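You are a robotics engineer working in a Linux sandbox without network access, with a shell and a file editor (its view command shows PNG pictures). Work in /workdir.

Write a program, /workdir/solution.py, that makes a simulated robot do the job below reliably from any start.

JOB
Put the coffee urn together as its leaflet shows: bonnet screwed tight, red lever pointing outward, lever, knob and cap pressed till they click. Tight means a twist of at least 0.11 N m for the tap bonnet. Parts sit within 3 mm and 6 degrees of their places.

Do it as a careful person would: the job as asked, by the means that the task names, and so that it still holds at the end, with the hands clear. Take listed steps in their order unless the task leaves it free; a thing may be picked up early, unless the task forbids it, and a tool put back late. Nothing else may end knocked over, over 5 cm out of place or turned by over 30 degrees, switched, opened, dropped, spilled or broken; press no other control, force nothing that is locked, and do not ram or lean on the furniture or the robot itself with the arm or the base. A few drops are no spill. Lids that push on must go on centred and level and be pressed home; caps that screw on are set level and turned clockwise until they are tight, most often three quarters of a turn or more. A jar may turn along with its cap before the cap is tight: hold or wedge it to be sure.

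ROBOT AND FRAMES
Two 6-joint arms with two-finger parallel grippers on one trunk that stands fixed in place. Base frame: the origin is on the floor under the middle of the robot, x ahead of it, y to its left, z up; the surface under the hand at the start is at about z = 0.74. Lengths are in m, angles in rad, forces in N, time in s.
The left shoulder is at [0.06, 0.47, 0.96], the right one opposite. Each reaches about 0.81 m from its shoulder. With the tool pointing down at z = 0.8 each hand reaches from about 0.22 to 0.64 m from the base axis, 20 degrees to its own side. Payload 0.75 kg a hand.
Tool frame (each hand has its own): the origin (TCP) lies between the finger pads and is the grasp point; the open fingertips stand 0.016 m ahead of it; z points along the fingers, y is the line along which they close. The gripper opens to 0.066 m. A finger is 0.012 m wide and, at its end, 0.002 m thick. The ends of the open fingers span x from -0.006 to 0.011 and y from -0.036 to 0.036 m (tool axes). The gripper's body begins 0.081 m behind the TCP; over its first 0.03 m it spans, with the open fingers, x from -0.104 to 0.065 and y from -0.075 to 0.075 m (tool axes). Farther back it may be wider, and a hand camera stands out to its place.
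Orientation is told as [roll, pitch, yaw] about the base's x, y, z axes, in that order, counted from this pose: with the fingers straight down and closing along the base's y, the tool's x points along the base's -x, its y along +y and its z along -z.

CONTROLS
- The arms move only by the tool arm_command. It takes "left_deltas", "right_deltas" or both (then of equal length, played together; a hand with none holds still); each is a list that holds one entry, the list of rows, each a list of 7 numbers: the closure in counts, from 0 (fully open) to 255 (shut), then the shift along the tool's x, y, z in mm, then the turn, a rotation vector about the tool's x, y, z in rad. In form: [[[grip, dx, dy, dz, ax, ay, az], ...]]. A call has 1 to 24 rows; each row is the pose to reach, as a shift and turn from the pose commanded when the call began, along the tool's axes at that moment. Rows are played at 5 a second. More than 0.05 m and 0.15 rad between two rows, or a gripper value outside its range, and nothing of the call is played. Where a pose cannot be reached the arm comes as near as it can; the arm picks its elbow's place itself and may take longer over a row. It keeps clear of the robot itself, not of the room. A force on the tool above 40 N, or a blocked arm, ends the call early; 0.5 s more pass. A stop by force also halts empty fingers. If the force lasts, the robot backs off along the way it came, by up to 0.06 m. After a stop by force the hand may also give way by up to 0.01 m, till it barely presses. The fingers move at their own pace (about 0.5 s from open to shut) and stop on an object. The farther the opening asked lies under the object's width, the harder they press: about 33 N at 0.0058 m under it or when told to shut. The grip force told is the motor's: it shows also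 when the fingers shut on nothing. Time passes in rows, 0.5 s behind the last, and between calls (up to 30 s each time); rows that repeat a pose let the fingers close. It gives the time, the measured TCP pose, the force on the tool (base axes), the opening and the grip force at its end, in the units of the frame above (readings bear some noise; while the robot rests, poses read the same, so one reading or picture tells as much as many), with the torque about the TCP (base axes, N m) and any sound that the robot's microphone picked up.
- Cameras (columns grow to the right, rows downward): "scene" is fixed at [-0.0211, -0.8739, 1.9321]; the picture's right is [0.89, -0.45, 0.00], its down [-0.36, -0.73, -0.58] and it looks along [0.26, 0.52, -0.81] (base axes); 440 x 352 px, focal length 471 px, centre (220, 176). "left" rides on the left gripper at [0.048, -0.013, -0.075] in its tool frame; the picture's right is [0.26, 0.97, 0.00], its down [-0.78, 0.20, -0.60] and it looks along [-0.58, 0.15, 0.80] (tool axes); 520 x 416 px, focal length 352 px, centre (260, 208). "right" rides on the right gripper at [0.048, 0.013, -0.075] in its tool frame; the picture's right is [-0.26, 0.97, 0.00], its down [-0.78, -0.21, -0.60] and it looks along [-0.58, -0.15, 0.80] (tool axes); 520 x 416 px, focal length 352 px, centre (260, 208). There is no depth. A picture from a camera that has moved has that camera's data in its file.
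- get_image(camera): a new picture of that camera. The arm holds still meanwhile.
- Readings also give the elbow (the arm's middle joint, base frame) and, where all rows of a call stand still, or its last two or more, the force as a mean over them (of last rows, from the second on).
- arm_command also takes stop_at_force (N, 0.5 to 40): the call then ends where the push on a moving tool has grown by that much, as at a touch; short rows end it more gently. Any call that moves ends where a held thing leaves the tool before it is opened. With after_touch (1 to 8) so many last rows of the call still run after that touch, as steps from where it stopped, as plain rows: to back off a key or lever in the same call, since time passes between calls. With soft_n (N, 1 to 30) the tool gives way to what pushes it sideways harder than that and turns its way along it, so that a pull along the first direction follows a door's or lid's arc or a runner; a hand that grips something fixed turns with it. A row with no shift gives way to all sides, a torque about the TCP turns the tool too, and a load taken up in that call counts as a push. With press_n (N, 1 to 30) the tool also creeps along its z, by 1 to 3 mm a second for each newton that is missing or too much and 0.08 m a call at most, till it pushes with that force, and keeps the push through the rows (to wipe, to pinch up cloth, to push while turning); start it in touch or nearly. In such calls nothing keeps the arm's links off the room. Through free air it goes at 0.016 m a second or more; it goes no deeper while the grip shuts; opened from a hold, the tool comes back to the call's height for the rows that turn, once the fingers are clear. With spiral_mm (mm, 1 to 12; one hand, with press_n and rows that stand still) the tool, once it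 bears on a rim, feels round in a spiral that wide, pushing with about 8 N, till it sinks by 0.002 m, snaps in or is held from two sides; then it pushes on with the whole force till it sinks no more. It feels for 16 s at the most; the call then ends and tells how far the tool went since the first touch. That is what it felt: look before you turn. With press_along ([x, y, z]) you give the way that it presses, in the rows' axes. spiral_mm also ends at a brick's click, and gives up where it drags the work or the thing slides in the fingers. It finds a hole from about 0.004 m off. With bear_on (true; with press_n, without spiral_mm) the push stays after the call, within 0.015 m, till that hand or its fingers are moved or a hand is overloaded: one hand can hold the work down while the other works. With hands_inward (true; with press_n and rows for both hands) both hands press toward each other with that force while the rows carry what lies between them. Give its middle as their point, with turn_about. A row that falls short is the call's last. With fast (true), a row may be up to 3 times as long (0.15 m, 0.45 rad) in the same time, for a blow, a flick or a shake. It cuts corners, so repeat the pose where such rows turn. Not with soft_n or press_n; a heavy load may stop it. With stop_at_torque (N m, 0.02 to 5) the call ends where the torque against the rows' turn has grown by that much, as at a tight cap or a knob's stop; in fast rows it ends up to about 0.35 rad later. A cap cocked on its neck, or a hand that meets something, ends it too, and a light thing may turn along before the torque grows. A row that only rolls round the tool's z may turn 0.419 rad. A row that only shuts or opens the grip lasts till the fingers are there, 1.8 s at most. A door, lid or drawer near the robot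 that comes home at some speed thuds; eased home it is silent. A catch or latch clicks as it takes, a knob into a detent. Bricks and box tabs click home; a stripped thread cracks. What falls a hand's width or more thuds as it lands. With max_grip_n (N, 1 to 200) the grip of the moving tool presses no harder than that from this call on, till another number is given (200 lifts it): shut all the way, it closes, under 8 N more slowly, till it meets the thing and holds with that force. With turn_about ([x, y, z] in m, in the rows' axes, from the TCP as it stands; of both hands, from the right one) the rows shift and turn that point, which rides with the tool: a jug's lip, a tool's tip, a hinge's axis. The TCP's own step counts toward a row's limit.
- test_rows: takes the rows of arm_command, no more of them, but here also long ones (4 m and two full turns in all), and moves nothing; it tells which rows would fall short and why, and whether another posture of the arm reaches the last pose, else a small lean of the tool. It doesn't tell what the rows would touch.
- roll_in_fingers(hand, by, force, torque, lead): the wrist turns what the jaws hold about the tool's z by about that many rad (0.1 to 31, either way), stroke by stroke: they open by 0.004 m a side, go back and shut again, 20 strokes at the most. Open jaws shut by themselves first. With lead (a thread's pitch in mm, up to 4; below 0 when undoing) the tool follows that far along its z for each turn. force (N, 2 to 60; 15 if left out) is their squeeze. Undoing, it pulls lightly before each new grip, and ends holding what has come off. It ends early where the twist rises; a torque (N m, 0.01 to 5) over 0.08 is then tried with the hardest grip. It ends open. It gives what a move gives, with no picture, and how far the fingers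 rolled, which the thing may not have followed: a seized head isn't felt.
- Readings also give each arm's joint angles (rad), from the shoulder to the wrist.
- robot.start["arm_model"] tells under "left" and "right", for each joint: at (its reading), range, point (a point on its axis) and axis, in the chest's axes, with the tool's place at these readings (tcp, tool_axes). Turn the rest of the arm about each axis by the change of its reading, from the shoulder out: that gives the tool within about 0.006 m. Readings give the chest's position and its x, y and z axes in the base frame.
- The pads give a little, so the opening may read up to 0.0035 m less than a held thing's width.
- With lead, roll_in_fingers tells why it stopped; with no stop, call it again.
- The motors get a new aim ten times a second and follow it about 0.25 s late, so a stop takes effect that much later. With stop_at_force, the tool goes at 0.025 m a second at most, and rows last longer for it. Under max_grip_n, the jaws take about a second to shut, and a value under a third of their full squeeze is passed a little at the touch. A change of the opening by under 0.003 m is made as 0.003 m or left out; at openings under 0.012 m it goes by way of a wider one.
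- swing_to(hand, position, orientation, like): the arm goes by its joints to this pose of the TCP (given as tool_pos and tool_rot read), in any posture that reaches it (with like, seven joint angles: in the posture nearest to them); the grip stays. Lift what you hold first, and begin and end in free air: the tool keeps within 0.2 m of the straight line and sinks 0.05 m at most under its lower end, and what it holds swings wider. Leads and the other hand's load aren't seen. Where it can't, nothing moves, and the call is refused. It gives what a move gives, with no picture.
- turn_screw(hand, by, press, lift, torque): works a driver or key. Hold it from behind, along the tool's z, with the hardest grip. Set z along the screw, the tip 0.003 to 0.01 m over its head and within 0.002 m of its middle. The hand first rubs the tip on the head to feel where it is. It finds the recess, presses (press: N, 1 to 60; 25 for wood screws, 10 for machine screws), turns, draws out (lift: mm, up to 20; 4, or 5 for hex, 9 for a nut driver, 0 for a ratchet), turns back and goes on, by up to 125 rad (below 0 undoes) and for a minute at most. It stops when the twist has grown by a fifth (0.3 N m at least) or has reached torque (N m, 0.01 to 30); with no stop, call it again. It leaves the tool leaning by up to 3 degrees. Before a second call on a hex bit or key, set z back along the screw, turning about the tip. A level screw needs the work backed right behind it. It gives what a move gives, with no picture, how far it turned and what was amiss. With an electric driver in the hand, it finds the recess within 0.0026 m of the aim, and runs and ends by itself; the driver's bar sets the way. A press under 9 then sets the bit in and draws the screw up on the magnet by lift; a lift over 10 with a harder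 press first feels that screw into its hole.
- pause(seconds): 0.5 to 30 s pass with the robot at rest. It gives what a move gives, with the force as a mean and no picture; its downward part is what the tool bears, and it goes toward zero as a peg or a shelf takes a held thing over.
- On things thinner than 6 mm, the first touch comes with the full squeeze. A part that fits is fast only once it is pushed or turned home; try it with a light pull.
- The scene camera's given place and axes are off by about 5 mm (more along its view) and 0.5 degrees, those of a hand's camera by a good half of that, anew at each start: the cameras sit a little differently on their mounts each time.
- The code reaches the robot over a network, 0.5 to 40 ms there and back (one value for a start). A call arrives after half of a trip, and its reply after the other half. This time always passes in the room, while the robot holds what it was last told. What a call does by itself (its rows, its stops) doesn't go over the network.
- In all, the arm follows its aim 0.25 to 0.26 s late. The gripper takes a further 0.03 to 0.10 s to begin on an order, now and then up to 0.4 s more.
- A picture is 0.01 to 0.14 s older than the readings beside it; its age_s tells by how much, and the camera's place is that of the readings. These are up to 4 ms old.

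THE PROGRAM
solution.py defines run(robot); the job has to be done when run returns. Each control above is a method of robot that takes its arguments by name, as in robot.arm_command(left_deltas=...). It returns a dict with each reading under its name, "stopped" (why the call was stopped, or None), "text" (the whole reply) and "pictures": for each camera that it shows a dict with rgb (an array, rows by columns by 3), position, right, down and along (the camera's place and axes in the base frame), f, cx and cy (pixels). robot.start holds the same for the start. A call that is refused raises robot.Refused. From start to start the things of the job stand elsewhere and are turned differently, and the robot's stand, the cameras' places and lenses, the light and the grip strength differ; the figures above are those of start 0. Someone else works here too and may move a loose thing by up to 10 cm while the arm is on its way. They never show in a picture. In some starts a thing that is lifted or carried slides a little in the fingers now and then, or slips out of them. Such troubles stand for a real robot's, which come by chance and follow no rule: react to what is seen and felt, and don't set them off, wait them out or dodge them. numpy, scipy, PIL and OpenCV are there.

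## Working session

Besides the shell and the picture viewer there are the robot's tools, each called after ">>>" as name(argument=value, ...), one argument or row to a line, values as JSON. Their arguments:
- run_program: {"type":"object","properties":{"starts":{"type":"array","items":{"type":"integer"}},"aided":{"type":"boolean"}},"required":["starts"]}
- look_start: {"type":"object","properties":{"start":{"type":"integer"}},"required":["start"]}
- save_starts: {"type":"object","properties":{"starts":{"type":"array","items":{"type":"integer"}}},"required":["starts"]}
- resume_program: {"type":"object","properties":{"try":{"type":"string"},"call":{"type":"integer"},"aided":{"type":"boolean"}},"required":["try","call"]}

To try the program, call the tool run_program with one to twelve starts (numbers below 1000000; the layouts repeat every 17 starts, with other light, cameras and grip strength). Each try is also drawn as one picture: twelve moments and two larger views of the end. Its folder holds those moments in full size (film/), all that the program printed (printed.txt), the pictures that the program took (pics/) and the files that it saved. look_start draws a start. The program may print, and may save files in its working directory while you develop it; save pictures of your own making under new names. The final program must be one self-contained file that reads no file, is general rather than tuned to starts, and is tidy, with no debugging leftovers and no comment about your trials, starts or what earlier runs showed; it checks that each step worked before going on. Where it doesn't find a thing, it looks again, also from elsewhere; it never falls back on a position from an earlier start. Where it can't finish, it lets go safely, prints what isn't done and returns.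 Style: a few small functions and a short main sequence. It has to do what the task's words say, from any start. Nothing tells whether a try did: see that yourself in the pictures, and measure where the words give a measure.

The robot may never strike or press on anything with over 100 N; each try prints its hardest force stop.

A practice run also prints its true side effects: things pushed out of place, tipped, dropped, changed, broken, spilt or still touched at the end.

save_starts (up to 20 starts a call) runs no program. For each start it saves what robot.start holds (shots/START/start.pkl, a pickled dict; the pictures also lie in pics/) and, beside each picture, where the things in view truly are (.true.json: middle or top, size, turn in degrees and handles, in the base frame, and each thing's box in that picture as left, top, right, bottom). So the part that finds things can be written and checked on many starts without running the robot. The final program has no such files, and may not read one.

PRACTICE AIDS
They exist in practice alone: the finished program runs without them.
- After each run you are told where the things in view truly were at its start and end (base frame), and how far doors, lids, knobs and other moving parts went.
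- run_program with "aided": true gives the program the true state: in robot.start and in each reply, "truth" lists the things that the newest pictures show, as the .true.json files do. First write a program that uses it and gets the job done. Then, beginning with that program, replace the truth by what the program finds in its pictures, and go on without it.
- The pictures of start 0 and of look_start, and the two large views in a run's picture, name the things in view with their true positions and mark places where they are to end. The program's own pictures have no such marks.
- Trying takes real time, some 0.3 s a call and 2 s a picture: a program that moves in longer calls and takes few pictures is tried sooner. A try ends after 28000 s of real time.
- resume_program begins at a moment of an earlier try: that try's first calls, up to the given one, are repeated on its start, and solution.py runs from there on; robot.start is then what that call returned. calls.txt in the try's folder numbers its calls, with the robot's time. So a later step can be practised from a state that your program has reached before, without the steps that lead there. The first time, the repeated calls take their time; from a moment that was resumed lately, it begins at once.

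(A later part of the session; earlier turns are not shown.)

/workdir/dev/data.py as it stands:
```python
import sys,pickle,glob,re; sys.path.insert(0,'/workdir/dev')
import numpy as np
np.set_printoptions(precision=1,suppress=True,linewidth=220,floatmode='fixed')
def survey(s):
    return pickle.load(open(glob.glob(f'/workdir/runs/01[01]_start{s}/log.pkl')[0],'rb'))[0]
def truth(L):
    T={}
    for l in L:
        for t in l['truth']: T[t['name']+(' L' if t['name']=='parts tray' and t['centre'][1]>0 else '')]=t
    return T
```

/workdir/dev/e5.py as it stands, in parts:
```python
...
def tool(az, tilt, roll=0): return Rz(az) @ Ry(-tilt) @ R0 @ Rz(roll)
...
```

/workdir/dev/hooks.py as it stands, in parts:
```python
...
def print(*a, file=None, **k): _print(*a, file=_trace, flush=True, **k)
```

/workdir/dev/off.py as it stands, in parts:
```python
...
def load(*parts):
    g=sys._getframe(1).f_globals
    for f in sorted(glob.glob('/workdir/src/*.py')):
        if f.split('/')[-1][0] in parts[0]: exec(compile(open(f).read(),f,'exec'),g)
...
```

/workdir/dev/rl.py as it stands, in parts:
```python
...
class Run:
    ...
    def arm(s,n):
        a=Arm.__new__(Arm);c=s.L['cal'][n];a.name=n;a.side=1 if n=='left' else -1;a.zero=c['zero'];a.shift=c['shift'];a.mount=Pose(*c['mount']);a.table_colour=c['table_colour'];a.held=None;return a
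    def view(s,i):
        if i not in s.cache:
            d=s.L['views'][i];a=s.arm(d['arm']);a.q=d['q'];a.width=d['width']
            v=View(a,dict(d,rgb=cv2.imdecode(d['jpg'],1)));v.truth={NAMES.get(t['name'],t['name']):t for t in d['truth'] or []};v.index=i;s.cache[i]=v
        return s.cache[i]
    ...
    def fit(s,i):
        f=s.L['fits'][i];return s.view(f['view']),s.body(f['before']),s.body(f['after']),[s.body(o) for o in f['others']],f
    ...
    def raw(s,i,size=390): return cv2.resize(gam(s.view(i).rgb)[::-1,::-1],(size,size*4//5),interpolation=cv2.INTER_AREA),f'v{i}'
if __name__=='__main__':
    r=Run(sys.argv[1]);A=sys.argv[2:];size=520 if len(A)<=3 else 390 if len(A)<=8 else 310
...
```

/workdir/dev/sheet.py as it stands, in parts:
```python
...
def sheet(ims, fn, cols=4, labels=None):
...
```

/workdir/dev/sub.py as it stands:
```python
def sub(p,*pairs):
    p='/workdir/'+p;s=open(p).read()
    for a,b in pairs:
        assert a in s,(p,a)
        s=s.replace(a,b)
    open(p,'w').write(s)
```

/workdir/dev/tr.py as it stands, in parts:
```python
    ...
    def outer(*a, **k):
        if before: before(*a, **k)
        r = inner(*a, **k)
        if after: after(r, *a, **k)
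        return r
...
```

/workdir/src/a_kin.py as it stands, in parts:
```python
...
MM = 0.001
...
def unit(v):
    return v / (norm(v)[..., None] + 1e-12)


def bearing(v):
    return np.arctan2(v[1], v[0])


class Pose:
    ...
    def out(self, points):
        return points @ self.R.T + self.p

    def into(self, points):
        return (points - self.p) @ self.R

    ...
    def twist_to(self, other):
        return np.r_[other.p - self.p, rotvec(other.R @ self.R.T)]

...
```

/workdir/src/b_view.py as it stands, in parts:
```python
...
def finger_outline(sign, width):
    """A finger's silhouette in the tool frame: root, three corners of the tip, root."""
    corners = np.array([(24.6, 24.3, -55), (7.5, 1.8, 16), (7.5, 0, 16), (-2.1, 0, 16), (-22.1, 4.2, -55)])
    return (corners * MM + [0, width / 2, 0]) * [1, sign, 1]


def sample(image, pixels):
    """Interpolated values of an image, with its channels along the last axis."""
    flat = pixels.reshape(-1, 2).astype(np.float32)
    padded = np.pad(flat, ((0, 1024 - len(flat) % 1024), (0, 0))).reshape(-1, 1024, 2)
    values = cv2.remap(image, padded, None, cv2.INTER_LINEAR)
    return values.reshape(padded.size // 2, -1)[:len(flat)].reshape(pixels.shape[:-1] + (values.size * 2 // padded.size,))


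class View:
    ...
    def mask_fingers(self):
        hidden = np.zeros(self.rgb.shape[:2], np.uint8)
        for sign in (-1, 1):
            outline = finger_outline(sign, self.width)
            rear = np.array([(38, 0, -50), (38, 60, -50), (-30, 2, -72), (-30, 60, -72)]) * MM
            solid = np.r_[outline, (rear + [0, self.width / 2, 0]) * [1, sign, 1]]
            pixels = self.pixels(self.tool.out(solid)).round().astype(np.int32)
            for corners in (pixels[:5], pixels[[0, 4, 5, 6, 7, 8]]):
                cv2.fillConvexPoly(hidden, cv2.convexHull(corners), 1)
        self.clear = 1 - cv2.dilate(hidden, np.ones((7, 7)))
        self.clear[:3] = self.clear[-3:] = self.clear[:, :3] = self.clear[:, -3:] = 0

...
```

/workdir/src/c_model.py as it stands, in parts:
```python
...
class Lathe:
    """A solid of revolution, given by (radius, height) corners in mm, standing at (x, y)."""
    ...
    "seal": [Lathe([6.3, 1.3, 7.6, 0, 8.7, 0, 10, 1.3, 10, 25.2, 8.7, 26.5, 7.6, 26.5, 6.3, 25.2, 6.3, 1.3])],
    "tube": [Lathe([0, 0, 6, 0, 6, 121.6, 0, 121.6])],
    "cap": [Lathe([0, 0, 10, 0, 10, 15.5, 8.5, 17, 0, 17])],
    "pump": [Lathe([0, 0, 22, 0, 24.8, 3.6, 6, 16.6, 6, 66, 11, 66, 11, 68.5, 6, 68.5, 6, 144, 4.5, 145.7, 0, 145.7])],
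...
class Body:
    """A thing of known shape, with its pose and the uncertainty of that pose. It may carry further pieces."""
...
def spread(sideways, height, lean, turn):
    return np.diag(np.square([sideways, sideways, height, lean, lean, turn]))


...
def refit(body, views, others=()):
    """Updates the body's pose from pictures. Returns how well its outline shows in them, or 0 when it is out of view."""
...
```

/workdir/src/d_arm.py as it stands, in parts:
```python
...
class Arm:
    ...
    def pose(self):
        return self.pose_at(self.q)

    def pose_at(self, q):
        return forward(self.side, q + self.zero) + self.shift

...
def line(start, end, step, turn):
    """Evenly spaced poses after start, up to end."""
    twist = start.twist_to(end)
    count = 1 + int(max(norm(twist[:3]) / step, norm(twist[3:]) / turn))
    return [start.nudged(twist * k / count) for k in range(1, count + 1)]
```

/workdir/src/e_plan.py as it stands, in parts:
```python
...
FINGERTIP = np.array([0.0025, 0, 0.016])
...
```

View /workdir/view/a.png

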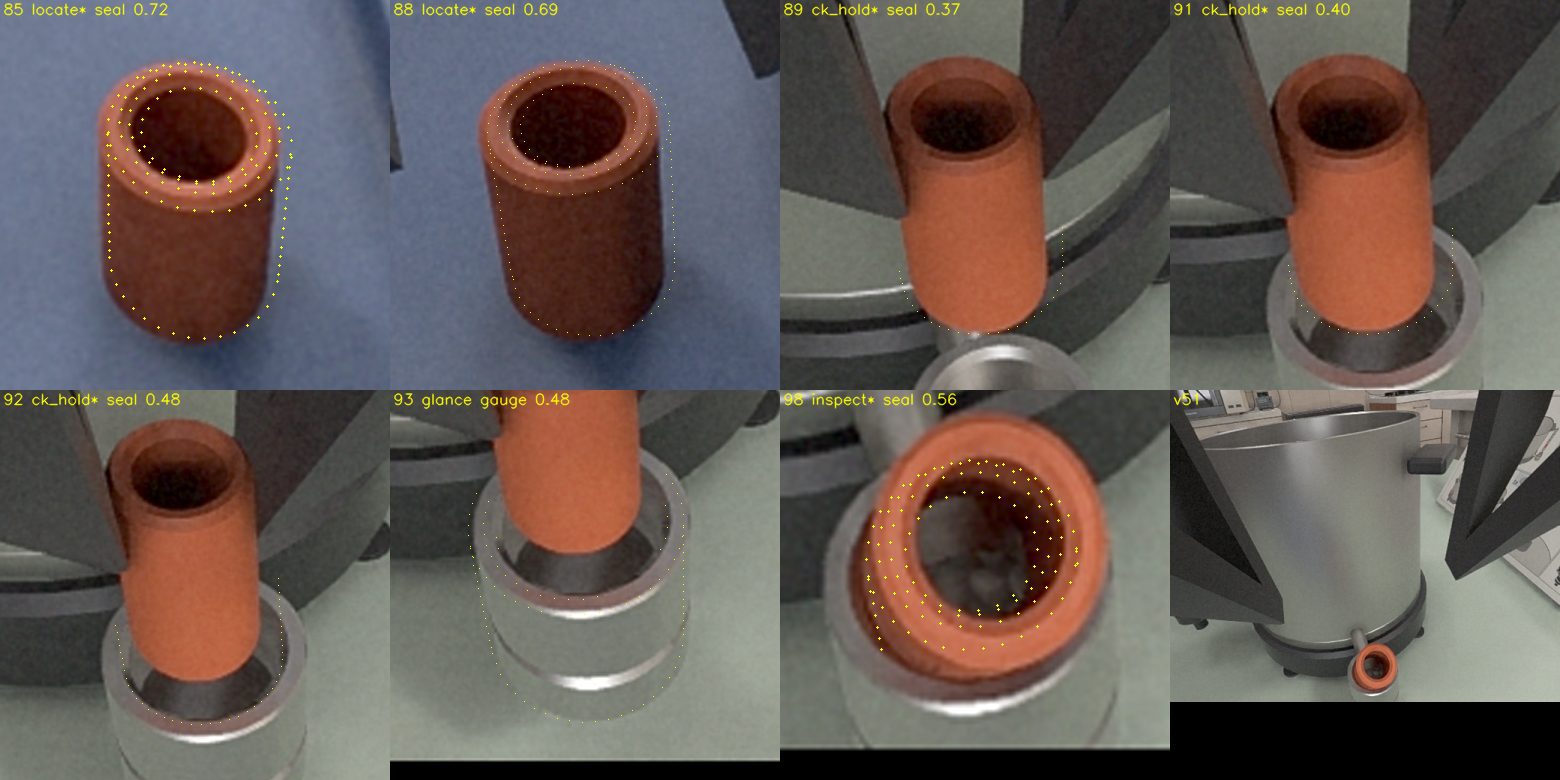

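```bash
cd /workdir/dev && cat > t20.py <<'E'
from rl import *
r=Run(sys.argv[1]);t0,t1=float(sys.argv[2]),float(sys.argv[3])
np.set_printoptions(precision=1,suppress=True,linewidth=200,floatmode='fixed')
for m in r.L['moves']:
    if t0<m['t']<t1 and len(m['aims'])==11:
        a=r.arm(m['arm']);p=a.pose_at(m['q']);tip=p.out(FINGERTIP)
        print(f"{m['t']:.0f} {m['arm'][0]} tip",tip*1000,f"yaw {np.degrees(p.yaw):.0f} w{m['w']*1000:.1f} g{m['g']:.0f} F",np.array(m['F']),'Tz',m['T'][2])
E
python3 t20.py 018_start46 190 460; grep -n "fit.*v6[12] \|fit.* v80 " ../runs/018_start38/trace.txt
```

```text
213 r tip [435.7 120.9 832.1] yaw -161 w36.4 g16 F [ 0.3 -3.2  5.0] Tz 0.12
217 r tip [435.9 120.9 826.4] yaw -109 w52.4 g0 F [-7.2 -7.8  1.1] Tz -0.05
226 r tip [435.8 120.6 825.2] yaw -160 w36.8 g15 F [-2.1 -3.4  5.8] Tz 0.14
230 r tip [434.8 123.0 825.8] yaw -108 w52.6 g0 F [-6.7 -7.3  0.5] Tz -0.06
239 r tip [437.8 120.4 828.9] yaw -161 w37.2 g16 F [ 0.0 -4.8  6.4] Tz 0.11
243 r tip [434.8 122.2 829.2] yaw -109 w53.2 g0 F [-6.3 -7.9  0.5] Tz -0.05
250 r tip [438.5 119.9 830.1] yaw -161 w36.8 g16 F [5.3 7.8 7.5] Tz -0.01
255 r tip [434.8 122.6 832.7] yaw -109 w52.8 g0 F [-5.9 -7.4  0.7] Tz -0.04
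261 r tip [437.5 118.7 833.0] yaw -161 w36.2 g16 F [-1.8 -6.3  8.3] Tz 0.08
266 r tip [433.0 123.3 831.5] yaw -109 w53.2 g0 F [-6.4 -7.2  0.9] Tz -0.06
276 r tip [438.6 118.0 833.1] yaw -161 w36.8 g16 F [ 0.6 -4.0  6.8] Tz 0.11
280 r tip [434.9 122.3 834.2] yaw -109 w52.8 g0 F [-5.8 -7.0  1.0] Tz -0.04
285 r tip [440.2 117.4 834.4] yaw -162 w37.2 g16 F [-1.0 -6.1  6.9] Tz 0.1
290 r tip [435.5 122.0 833.9] yaw -109 w53.2 g0 F [-6.0 -8.2  0.2] Tz -0.04
296 r tip [440.6 116.7 833.8] yaw -162 w36.4 g16 F [-2.4 -7.3  7.7] Tz 0.07
301 r tip [434.0 122.6 833.4] yaw -109 w52.4 g0 F [-5.9 -6.7  0.1] Tz -0.06
307 r tip [440.8 116.7 832.5] yaw -161 w36.2 g17 F [-1.6 -8.3  8.0] Tz 0.07
311 r tip [434.9 122.5 830.9] yaw -109 w53.2 g0 F [-6.3 -7.5  1.2] Tz -0.05
317 r tip [441.0 115.9 830.4] yaw -161 w36.0 g16 F [-1.6 -5.1  8.7] Tz 0.07
322 r tip [433.8 123.4 832.7] yaw -109 w53.2 g0 F [-0.2 -1.2  1.0] Tz 0.08
328 r tip [442.0 115.6 831.9] yaw -162 w36.0 g16 F [-2.9 -8.1  6.8] Tz 0.11
333 r tip [433.9 122.6 834.4] yaw -109 w53.0 g0 F [-6.6 -7.5  1.3] Tz -0.07
340 r tip [443.4 114.3 833.3] yaw -161 w35.2 g18 F [-3.4 -9.6  8.4] Tz 0.15
345 r tip [433.0 124.7 836.3] yaw -109 w53.2 g0 F [-5.8 -7.8  1.3] Tz -0.06
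355 r tip [443.4 113.4 833.9] yaw -161 w36.0 g17 F [ -4.2 -12.1  10.5] Tz 0.13
360 r tip [434.8 121.5 835.9] yaw -109 w53.0 g0 F [-5.0 -6.0 -0.2] Tz -0.01
370 r tip [445.7 113.1 836.6] yaw -162 w33.6 g14 F [-0.4 -8.2  7.2] Tz 0.1
375 r tip [433.7 122.6 828.5] yaw -108 w52.6 g0 F [-6.5 -7.3  1.6] Tz -0.07
380 r tip [445.2 111.5 826.5] yaw -161 w34.0 g18 F [ -6.4 -15.1  11.6] Tz 0.16
384 r tip [432.9 123.2 825.3] yaw -109 w53.2 g0 F [-5.6 -6.9  1.8] Tz -0.05
392 r tip [447.2 110.6 825.7] yaw -161 w33.2 g15 F [ -4.6 -11.4   9.7] Tz 0.13
397 r tip [434.9 122.5 826.5] yaw -108 w53.0 g0 F [-6.3 -7.5  1.4] Tz -0.05
405 r tip [447.9 108.8 825.3] yaw -162 w32.8 g16 F [ -5.0 -14.3   9.4] Tz 0.23
410 r tip [433.9 123.6 827.4] yaw -109 w52.6 g0 F [-6.3 -7.0  0.5] Tz -0.05
419 r tip [449.3 108.7 826.2] yaw -162 w32.4 g16 F [ -5.6 -15.4  11.3] Tz 0.14
423 r tip [434.3 123.7 826.1] yaw -109 w52.2 g0 F [-6.4 -8.2  0.3] Tz -0.05
432 r tip [449.5 107.4 823.9] yaw -161 w31.8 g15 F [ -2.6 -14.1   8.7] Tz 0.23
436 r tip [433.9 122.2 827.9] yaw -108 w52.8 g0 F [-4.7 -7.0  1.0] Tz -0.04
442 r tip [452.2 106.3 828.1] yaw -161 w28.8 g15 F [ -2.1 -12.6  10.0] Tz 0.19
447 r tip [433.5 122.9 826.8] yaw -108 w52.8 g0 F [-6.0 -7.5  1.4] Tz -0.08
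458 r tip [451.5 109.1 834.9] yaw -162 w0.0 g21 F [ 2.0 -5.9  8.4] Tz 0.12
196:  fit115 v61 locate* cap q0.49 d [-1.2  2.7  0.7  0.1 -0.1  0.0]
197:  fit116 v61 locate* cap q0.49 d [-1.1  2.7  0.8  0.4 -0.4  0.0]
199:  fit117 v62 locate* cap q0.38 d [-0.1 -0.1  0.5 -0.1 -0.0 -0.0]
200:  fit118 v62 locate* cap q0.38 d [-0.1 -0.2  0.6 -0.2  0.0 -0.0]
212:  fit135 v80 locate* cap q0.38 d [-0.1 -0.2  0.4  0.2  0.0  0.0]
213:  fit136 v80 locate* cap q0.39 d [-0.2  0.0  0.7  2.3  0.4  0.0]
```

```bash
cd /workdir/dev && grep -n "fit.*v58 \|fit.*v172 \|fit.*v169 \|fit.*v4[01] " ../runs/018_start38/trace.txt; cat off.py | sed -n 1,60p
```

```text
99:  fit74 v40 check_hold* lever q0.51 d [-0.3 -0.4  0.3  0.0  0.2 -0.2]
100:  fit75 v40 check_hold* lever q0.50 d [-1.0 -0.1  0.8 -0.1  0.9  0.4]
102:  fit76 v40 glance plunger+bonnet q0.49 d [-1.1  0.1  0.4  0.0 -0.0 -0.0]
104:  fit77 v41 check_hold* lever q0.52 d [-0.5  0.4  0.6  0.0  0.3  0.5]
105:  fit78 v41 check_hold* lever q0.51 d [-1.2  0.0  0.8 -0.1  1.0 -0.0]
107:  fit79 v41 glance plunger+bonnet q0.51 d [-0.2  0.2  0.5  0.0  0.0 -0.0]
186:  fit110 v58 glance gauge+seal q0.37 d [-0.3 -0.1 -0.0  0.0 -0.0 -0.0]
187:  fit111 v58 inspect* tube q0.28 d [ 0.1 -0.2 -1.8  0.3 -0.1 -0.0]
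188:  fit112 v58 inspect* tube q0.31 d [ 0.7  0.0 -4.3 -0.7  0.1  0.0]
390:  fit255 v169 locate* knob q0.41 d [-0.2  0.1  0.3 -0.0  0.1 -0.0]
391:  fit256 v169 locate* knob q0.41 d [-0.2  0.2  0.3  0.0  0.2 -0.0]
411:  fit262 v172 glance lid q0.47 d [ 0.5 -0.0 -0.2  0.0  0.0 -0.0]
412:  fit263 v172 inspect* knob q0.34 d [-0.2  0.2 -1.0 -0.2 -0.3  0.0]
413:  fit264 v172 inspect* knob q0.36 d [-1.1  0.5 -0.1 -2.4 -1.4 -0.0]
from data import *; from sheet import *
import glob,time
def load(*parts):
    g=sys._getframe(1).f_globals
    for f in sorted(glob.glob('/workdir/src/*.py')):
        if f.split('/')[-1][0] in parts[0]: exec(compile(open(f).read(),f,'exec'),g)
load('abc')
class FakeArm:
    def __init__(s,name):
        s.name=name;s.side=1 if name=='left' else -1;s.zero=np.zeros(6);s.shift=np.zeros(3);s.mount=nominal_mount(s.side)
    def take(s,r):
        n=s.name;s.read=Pose(r[n+'_tool_pos'],Rotation.from_euler('xyz',r[n+'_tool_rot']).as_matrix()@FINGERS_DOWN);s.q=inverse(s.side,s.read,np.delete(r[n+'_joint angles'],2));s.width=r[n+'_gripper_width']
    def pose_at(s,q): return forward(s.side,q+s.zero)+s.shift
def views_of(L,arm):
    V=[]
    for l in L:
        if l['arm']==arm.name: arm.take(l['r']);V.append(View(arm,l['pic']))
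    return V
def dots(im,uv,col=(255,255,0),scale=1,rad=0):
    for u,v in uv:
        if abs(u)<5000 and abs(v)<5000: cv2.circle(im,(int(round((u+.5)*scale-.5)),int(round((v+.5)*scale-.5))),rad,col,-1)

def calibrated(L,n):
    a=FakeArm(n);V=views_of(L,a);calibrate_mount(a,V);calibrate_colour(a,V)
    for v in V: v.place();v.mask_fingers()
    return a,V,calibrate_arm(a,V)
def cached(s):
    import os
    L=survey(s);fn=f'/tmp/cal{s}.pkl';out={}
    if not os.path.exists(fn):
        d={}
        for n in('right','left'):
            a,V,t=calibrated(L,n);d[n]=(a.zero,a.shift,a.mount.p,a.mount.R,a.table_colour,t.p,t.R)
        pickle.dump(d,open(fn,'wb'))
    for n,d in pickle.load(open(fn,'rb')).items():
        a=FakeArm(n);a.zero,a.shift,a.mount,a.table_colour=d[0],d[1],Pose(d[2],d[3]),d[4];out[n]=(a,views_of(L,a),Pose(d[5],d[6]))
    return out,truth(L)
NAMES={'coffee urn':'urn','tap plunger':'plunger','tap spring':'spring','tap bonnet':'bonnet','tap lever':'lever','gauge seal':'seal','gauge tube':'tube','gauge cap':'cap','pump tube':'pump','grounds basket':'basket','water spreader':'spreader','urn lid':'lid','sight knob':'knob','parts tray':'right tray','parts tray L':'left tray'}
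def true_pose(t):
    n=t['name'];R=rot_z(np.radians(t['yaw']-90));p=np.r_[t['centre'][:2],t['foot_top_z'][0]]
    if n=='coffee urn': p=p+R@[-.027,-.026,0]
    if n=='tap lever': p=p+R@[-.0165,0,0]
    if n=='parts tray': R=rot_z(np.radians(t['yaw']+90))
    return Pose(p,R)
def overlay(v,bodies,others=(),centre=None,half=None,size=400,g=.7):
    if centre is None: M=np.array([[-1.,0,519],[0,-1,415]]);wh=(520,416);k=1
    else:
        c=v.pixels(centre);k=size/2/(v.f*half/v.camera.into(centre)[2]);M=np.array([[-k,0,size/2+c[0]*k],[0,-k,size/2+c[1]*k]]);wh=(size,size)
    im=cv2.warpAffine(gam(v.rgb,g),M,wh,flags=cv2.INTER_CUBIC)
    for b in bodies:
        uv=v.pixels(b.edges(v,[o for o in others if o is not b],3.5)[0]);dots(im,uv[v.shows(uv)]@M[:,:2].T+M[:,2],rad=int(k>3))
    return im
```

```bash
cd /workdir/dev && sed -i 's/rad=int(k>3))/rad=1)/' off.py && python3 rl.py 018_start38 115 117 74 76 111 112 263 v62
```

```text
(no output)
```

View /workdir/view/a.png

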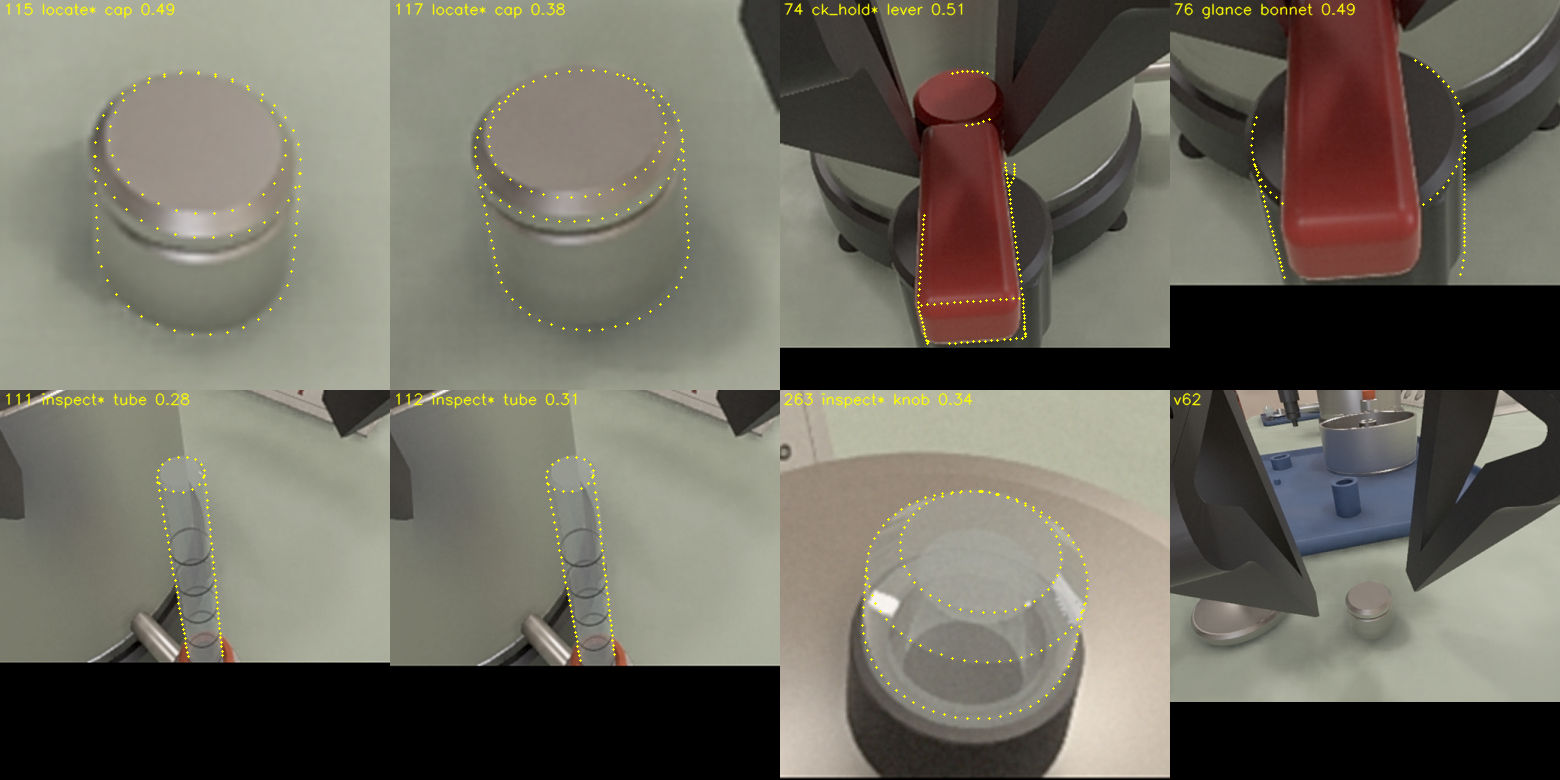

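```bash
cd /workdir/dev && cat > t21.py <<'E'
from rl import *
o=[]
for a in sys.argv[1:]:
    run,i=a.split(':');v=Run(run).view(int(i));im=gam(v.rgb,.55).copy()
    for c in cv2.findContours(v.clear.astype(np.uint8),cv2.RETR_LIST,cv2.CHAIN_APPROX_NONE)[0]: im[c[:,0,1],c[:,0,0]]=(255,255,0)
    o.append((im[::-1,::-1].copy(),f'v{i} w{v.width*1000:.0f}'))
sheet([x[0] for x in o],'/workdir/view/a.png',3,[x[1] for x in o])
E
python3 t21.py 018_start38:19 018_start38:26 018_start38:40 018_start35:48 018_start38:57 018_start38:157
```

```text
(no output)
```

View /workdir/view/a.png

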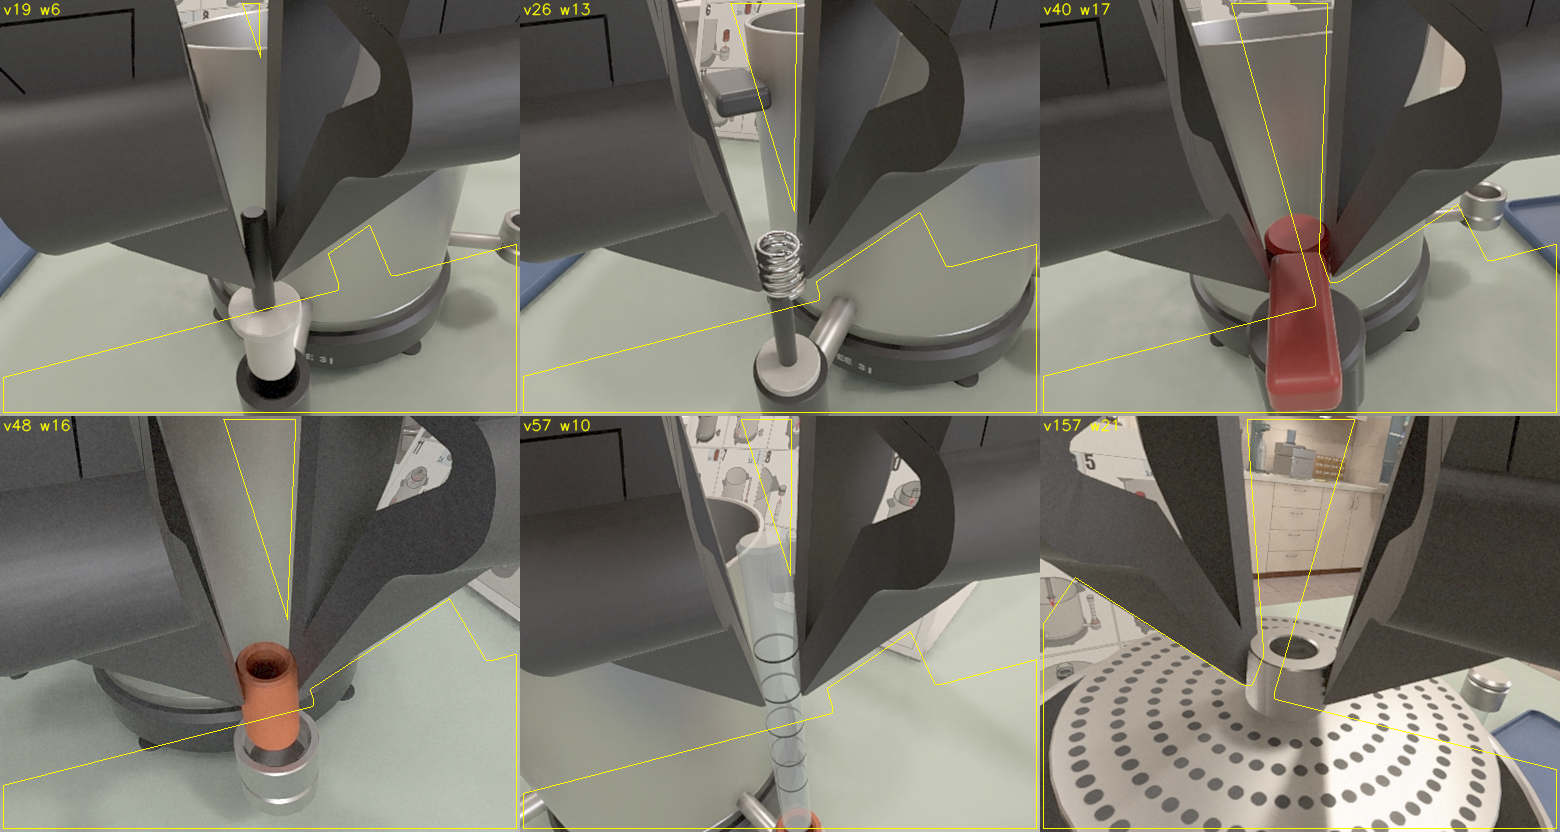

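```bash
cd /workdir/dev && python3 - <<'E'
from sub import sub
sub('/workdir/src/b_view.py',('''            outline = finger_outline(sign, self.width)
            rear = np.array([(38, 0, -50), (38, 60, -50), (-30, 2, -72), (-30, 60, -72)]) * MM
            solid = np.r_[outline, (rear + [0, self.width / 2, 0]) * [1, sign, 1]]
            pixels = self.pixels(self.tool.out(solid)).round().astype(np.int32)
            for corners in (pixels[:5], pixels[[0, 4, 5, 6, 7, 8]]):
''','''            rear = np.array([(20.5, 7, -37), (20.5, 60, -37), (-28, 5, -76), (-28, 90, -76)]) * MM
            solid = np.r_[finger_outline(sign, self.width), (rear + [0, self.width / 2, 0]) * [1, sign, 1]]
            pixels = self.pixels(self.tool.out(solid)).round().astype(np.int32)
            for corners in (pixels[:5], pixels[4:]):
'''))
E
python3 t21.py 018_start38:19 018_start38:26 018_start38:40 018_start35:48 018_start38:62 018_start38:157 018_start38:164 018_start38:20 018_start38:33
```

```text
Traceback (most recent call last):
  File "<stdin>", line 2, in <module>
  File "/workdir/dev/sub.py", line 2, in sub
    p='/workdir/'+p;s=open(p).read()
                      ~~~~^^^
FileNotFoundError: [Errno 2] No such file or directory: '/workdir//workdir/src/b_view.py'
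```

View /workdir/view/a.png

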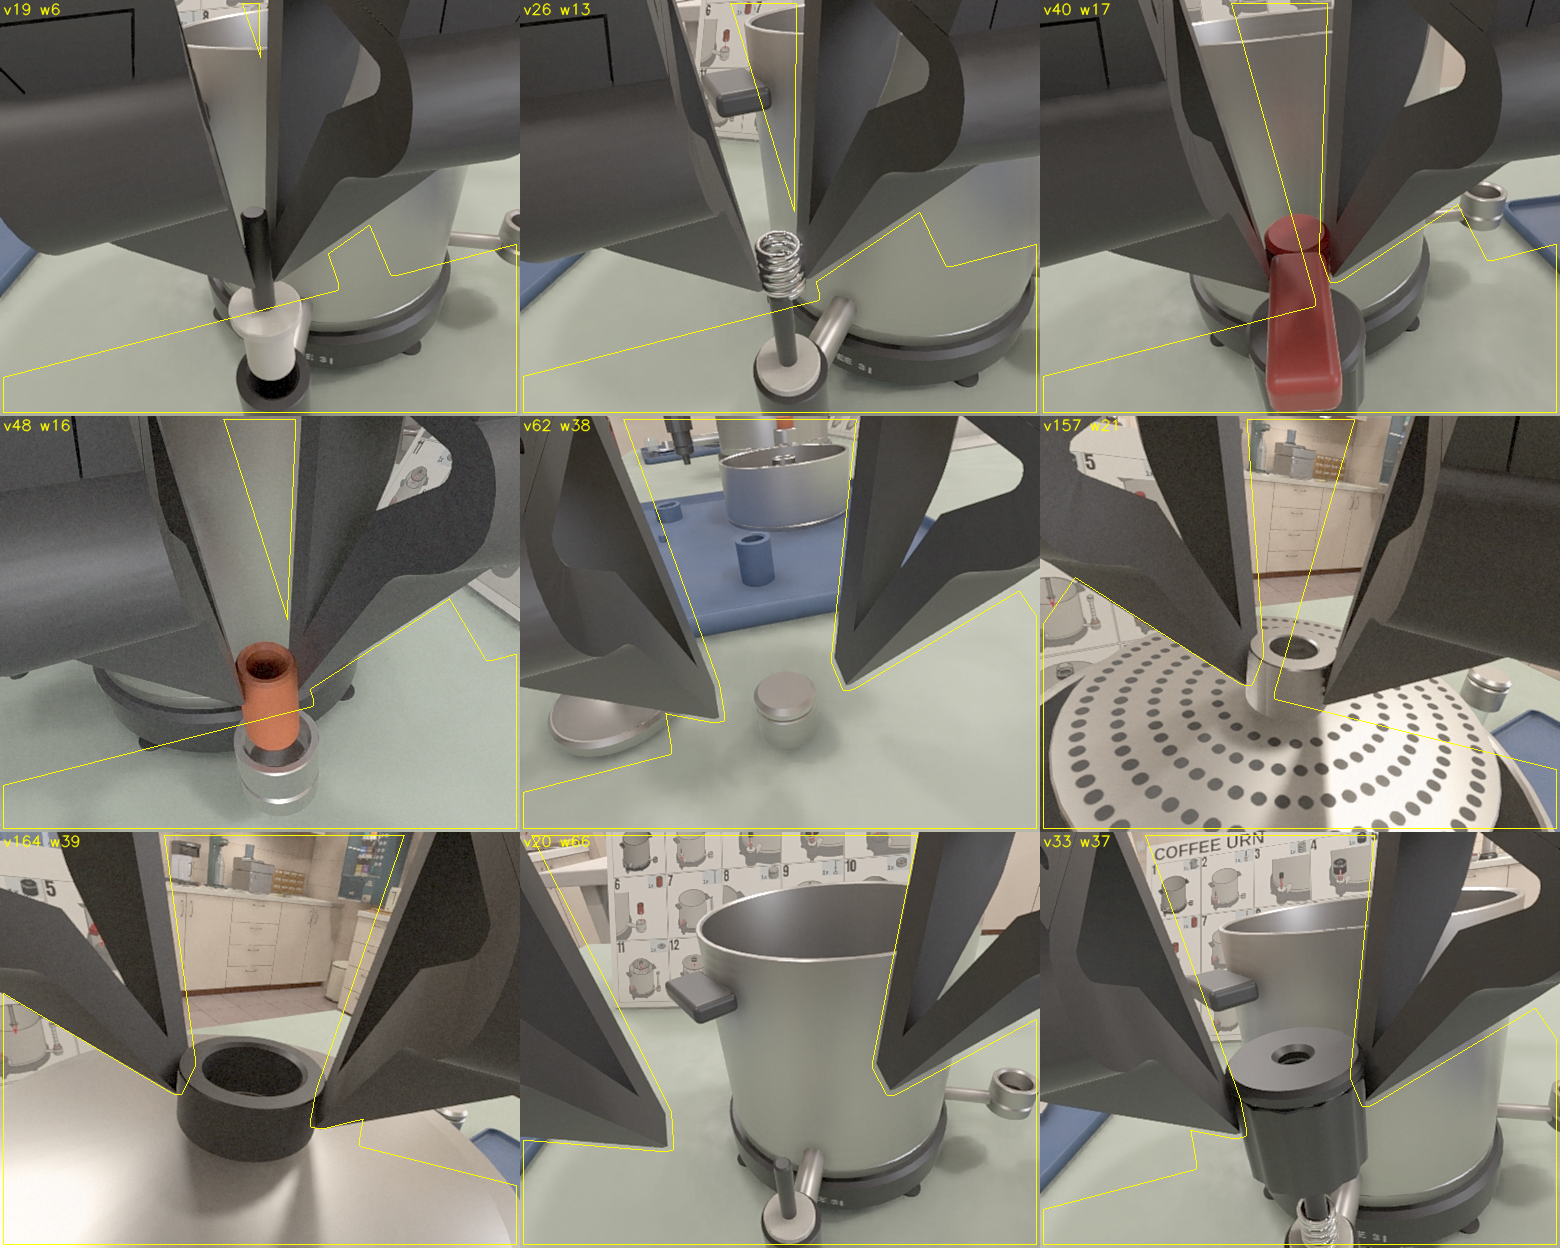

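```bash
cd /workdir/dev && python3 - <<'E'
from sub import sub
sub('src/b_view.py',('''            outline = finger_outline(sign, self.width)
            rear = np.array([(38, 0, -50), (38, 60, -50), (-30, 2, -72), (-30, 60, -72)]) * MM
            solid = np.r_[outline, (rear + [0, self.width / 2, 0]) * [1, sign, 1]]
            pixels = self.pixels(self.tool.out(solid)).round().astype(np.int32)
            for corners in (pixels[:5], pixels[[0, 4, 5, 6, 7, 8]]):
''','''            rear = np.array([(20.5, 7, -37), (20.5, 60, -37), (-28, 5, -76), (-28, 90, -76)]) * MM
            solid = np.r_[finger_outline(sign, self.width), (rear + [0, self.width / 2, 0]) * [1, sign, 1]]
            pixels = self.pixels(self.tool.out(solid)).round().astype(np.int32)
            for corners in (pixels[:5], pixels[4:]):
'''))
E
python3 t21.py 018_start38:19 018_start38:26 018_start35:48 && python3 -c "
import cv2;im=cv2.imread('/workdir/view/a.png');cv2.imwrite('/workdir/view/a.png',cv2.resize(im,None,fx=.8,fy=.8,interpolation=cv2.INTER_AREA))"
```

```text
(no output)
```

View /workdir/view/a.png

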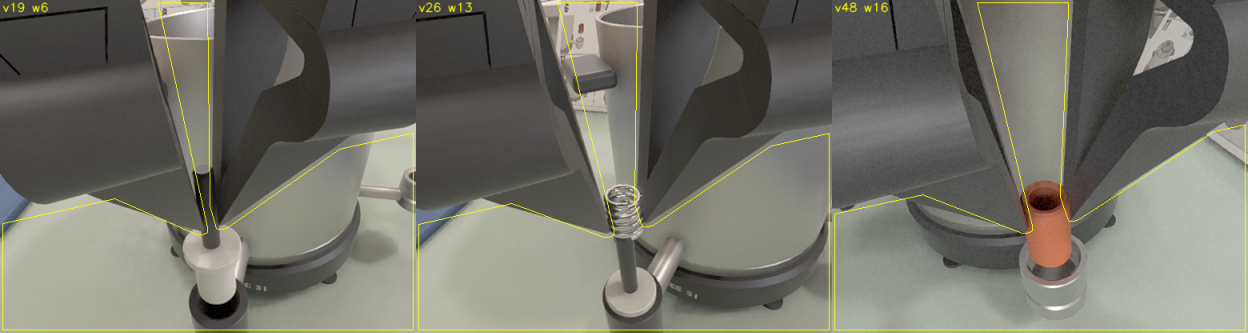

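```bash
cd /workdir/dev && python3 - <<'E'
from sub import sub
sub('src/b_view.py',('[(20.5, 7, -37), (20.5, 60, -37),','[(21, 7, -35), (21, 60, -35),'))
E
cat > t22.py <<'E'
from rl import *
# unwrap front half of a lathe at radius r: columns angle, rows height, with mm ticks
def unwrap(run,i,r,z0,z1,k):
    R=Run(run);v,_,b,_,_=R.fit(i);eye=b.pose.into(v.camera.p);a0=bearing(eye)
    z=np.arange(z1,z0,-1/k)*MM;a=a0+np.linspace(-1.3,1.3,130)
    P=np.stack(np.broadcast_arrays(r*MM*np.cos(a)[None],r*MM*np.sin(a)[None],z[:,None]),-1)
    im=sample(gam(v.rgb,.6),v.pixels(b.pose.out(P))).copy();im=np.pad(im,((0,0),(34,6),(0,0)))
    st=5 if z1-z0>60 else 2
    for t in range(int(np.ceil(z0/st))*st,int(z1),st):
        y=int((z1-t)*k);cv2.line(im,(27,y),(38,y),(255,255,0));cv2.putText(im,str(t),(0,y+4),0,.38,(255,255,255))
    return im
if __name__=='__main__':
    o=[]
    for a in sys.argv[1:]:
        run,name,tag,r,z0,z1=a.split(':');R=Run(run)
        ids=[i for i,f in enumerate(R.L['fits']) if f['after']['name']==name and f['tag'].startswith(tag) and f['view']>14]
        im=unwrap(run,ids[-2],float(r),float(z0),float(z1),520/(float(z1)-float(z0)));o.append(cv2.resize(im,(170,520)))
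    cv2.imwrite('/workdir/view/a.png',np.hstack(o)[...,::-1])
E
python3 t22.py 018_start38:tube:locate:6:-2:124 018_start38:tube:check:6:-2:124 018_start38:tube:inspect:6:-2:124 018_start38:cap:locate:10:-2:20 018_start38:cap:inspect:10:-2:20 018_start38:bonnet:locate:18.3:-3:37 018_start35:bonnet:check:18.3:-3:37 018_start38:knob:locate:18:-2:32
```

```text
(no output)
```

View /workdir/view/a.png

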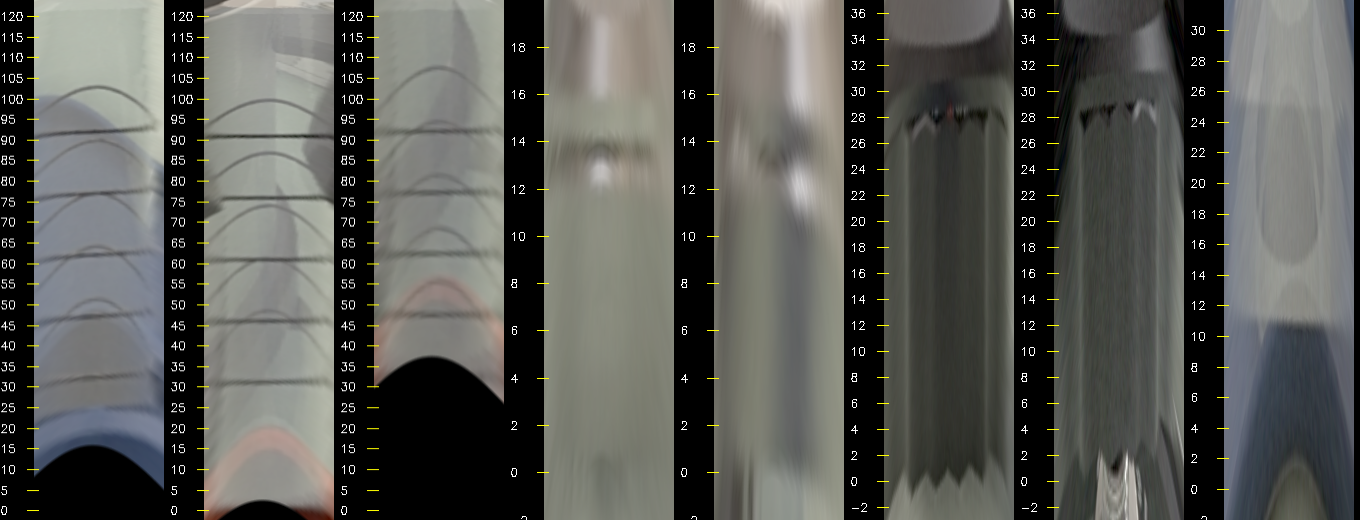

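```bash
cd /workdir/dev && python3 - <<'E'
from sub import sub
sub('src/c_model.py',('''"tube": [Lathe([0, 0, 6, 0, 6, 121.6, 0, 121.6])]''','''"tube": [Lathe([0, 0, 6, 0, 6, 31, 6, 46, 6, 61, 6, 76, 6, 91, 6, 122, 0, 122])]'''),
('[0, 0, 10, 0, 10, 15.5, 8.5, 17, 0, 17]','[0, 0, 10, 0, 10, 13, 10, 15.5, 8.5, 17, 0, 17]'))
E
cat > t23.py <<'E'
from rl import *
load('h')
E0=Body.edges
for run in sys.argv[1:]:
    R=Run(run)
    ids=[i for i,f in enumerate(R.L['fits']) if f['after']['name']=='seal' and f['tag'].startswith('check')]
    if not ids: continue
    v,b,_,o,_=R.fit(ids[0]);p0=b.pose;out=[]
    for sy in (1,.93,.88,.83,.78):
        for sx in (1,1.05,1.1,1.15):
            M=v.tool.R@np.diag([1,sy,1])@v.tool.R.T;x=unit(np.cross(v.tool.R[:,1],p0.axis));M=M+(sx-1)*np.outer(x,x)
            def edges(s,view,others=(),gap=2.5):
                P,T=E0(s,view,others,gap);return (P-s.pose.p)@M+s.pose.p,T@M
            Body.edges=edges;b.pose=p0;b.covariance=spread(.7*MM,MM,.02,.01);q=refit(b,[v],o);out.append((q,sy,sx,(p0.twist_to(b.pose)*[1e3,1e3,1e3,57,57,57]).round(1)))
    print(run,round(v.width*1e3,1),[f'{q:.2f} {sy} {sx} {d}' for q,sy,sx,d in sorted(out,key=lambda e:-e[0])[:3]],'plain %.2f'%out[0][0])
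E
python3 t23.py 018_start38 018_start35 017_start25 017_start32 016_start29 016_start30
```

```text
018_start38 14.6 ['0.64 0.78 1 [-1.0  0.2  1.4 -0.2  0.2 -0.0]', '0.64 0.78 1.05 [-0.7  0.5  1.0 -0.5  0.5 -0.0]', '0.63 0.78 1.1 [-0.4  0.9  0.6 -0.9  0.7 -0.0]'] plain 0.45
018_start35 15.5 ['0.56 0.83 1.05 [ 0.3  0.1  0.1 -0.6  0.2 -0.0]', '0.56 0.83 1 [ 0.2 -0.5  0.7 -0.1  0.1  0.0]', '0.55 0.88 1.05 [ 0.3  0.7 -0.6 -0.9  0.6 -0.0]'] plain 0.40
016_start29 16.0 ['0.61 0.83 1.05 [-0.5 -1.1  0.7 -0.7  0.9 -0.0]', '0.61 0.83 1.1 [-0.1 -0.8  0.3 -1.0  1.2 -0.0]', '0.60 0.83 1.15 [ 0.4 -0.4 -0.0 -1.2  1.4 -0.1]'] plain 0.45
016_start30 15.5 ['0.66 0.83 1 [-1.0 -0.6  1.4 -0.2  0.3  0.0]', '0.65 0.83 1.05 [-0.6 -0.2  1.0 -0.5  0.7 -0.0]', '0.64 0.83 1.1 [-0.1  0.2  0.6 -0.9  1.0 -0.0]'] plain 0.45
```

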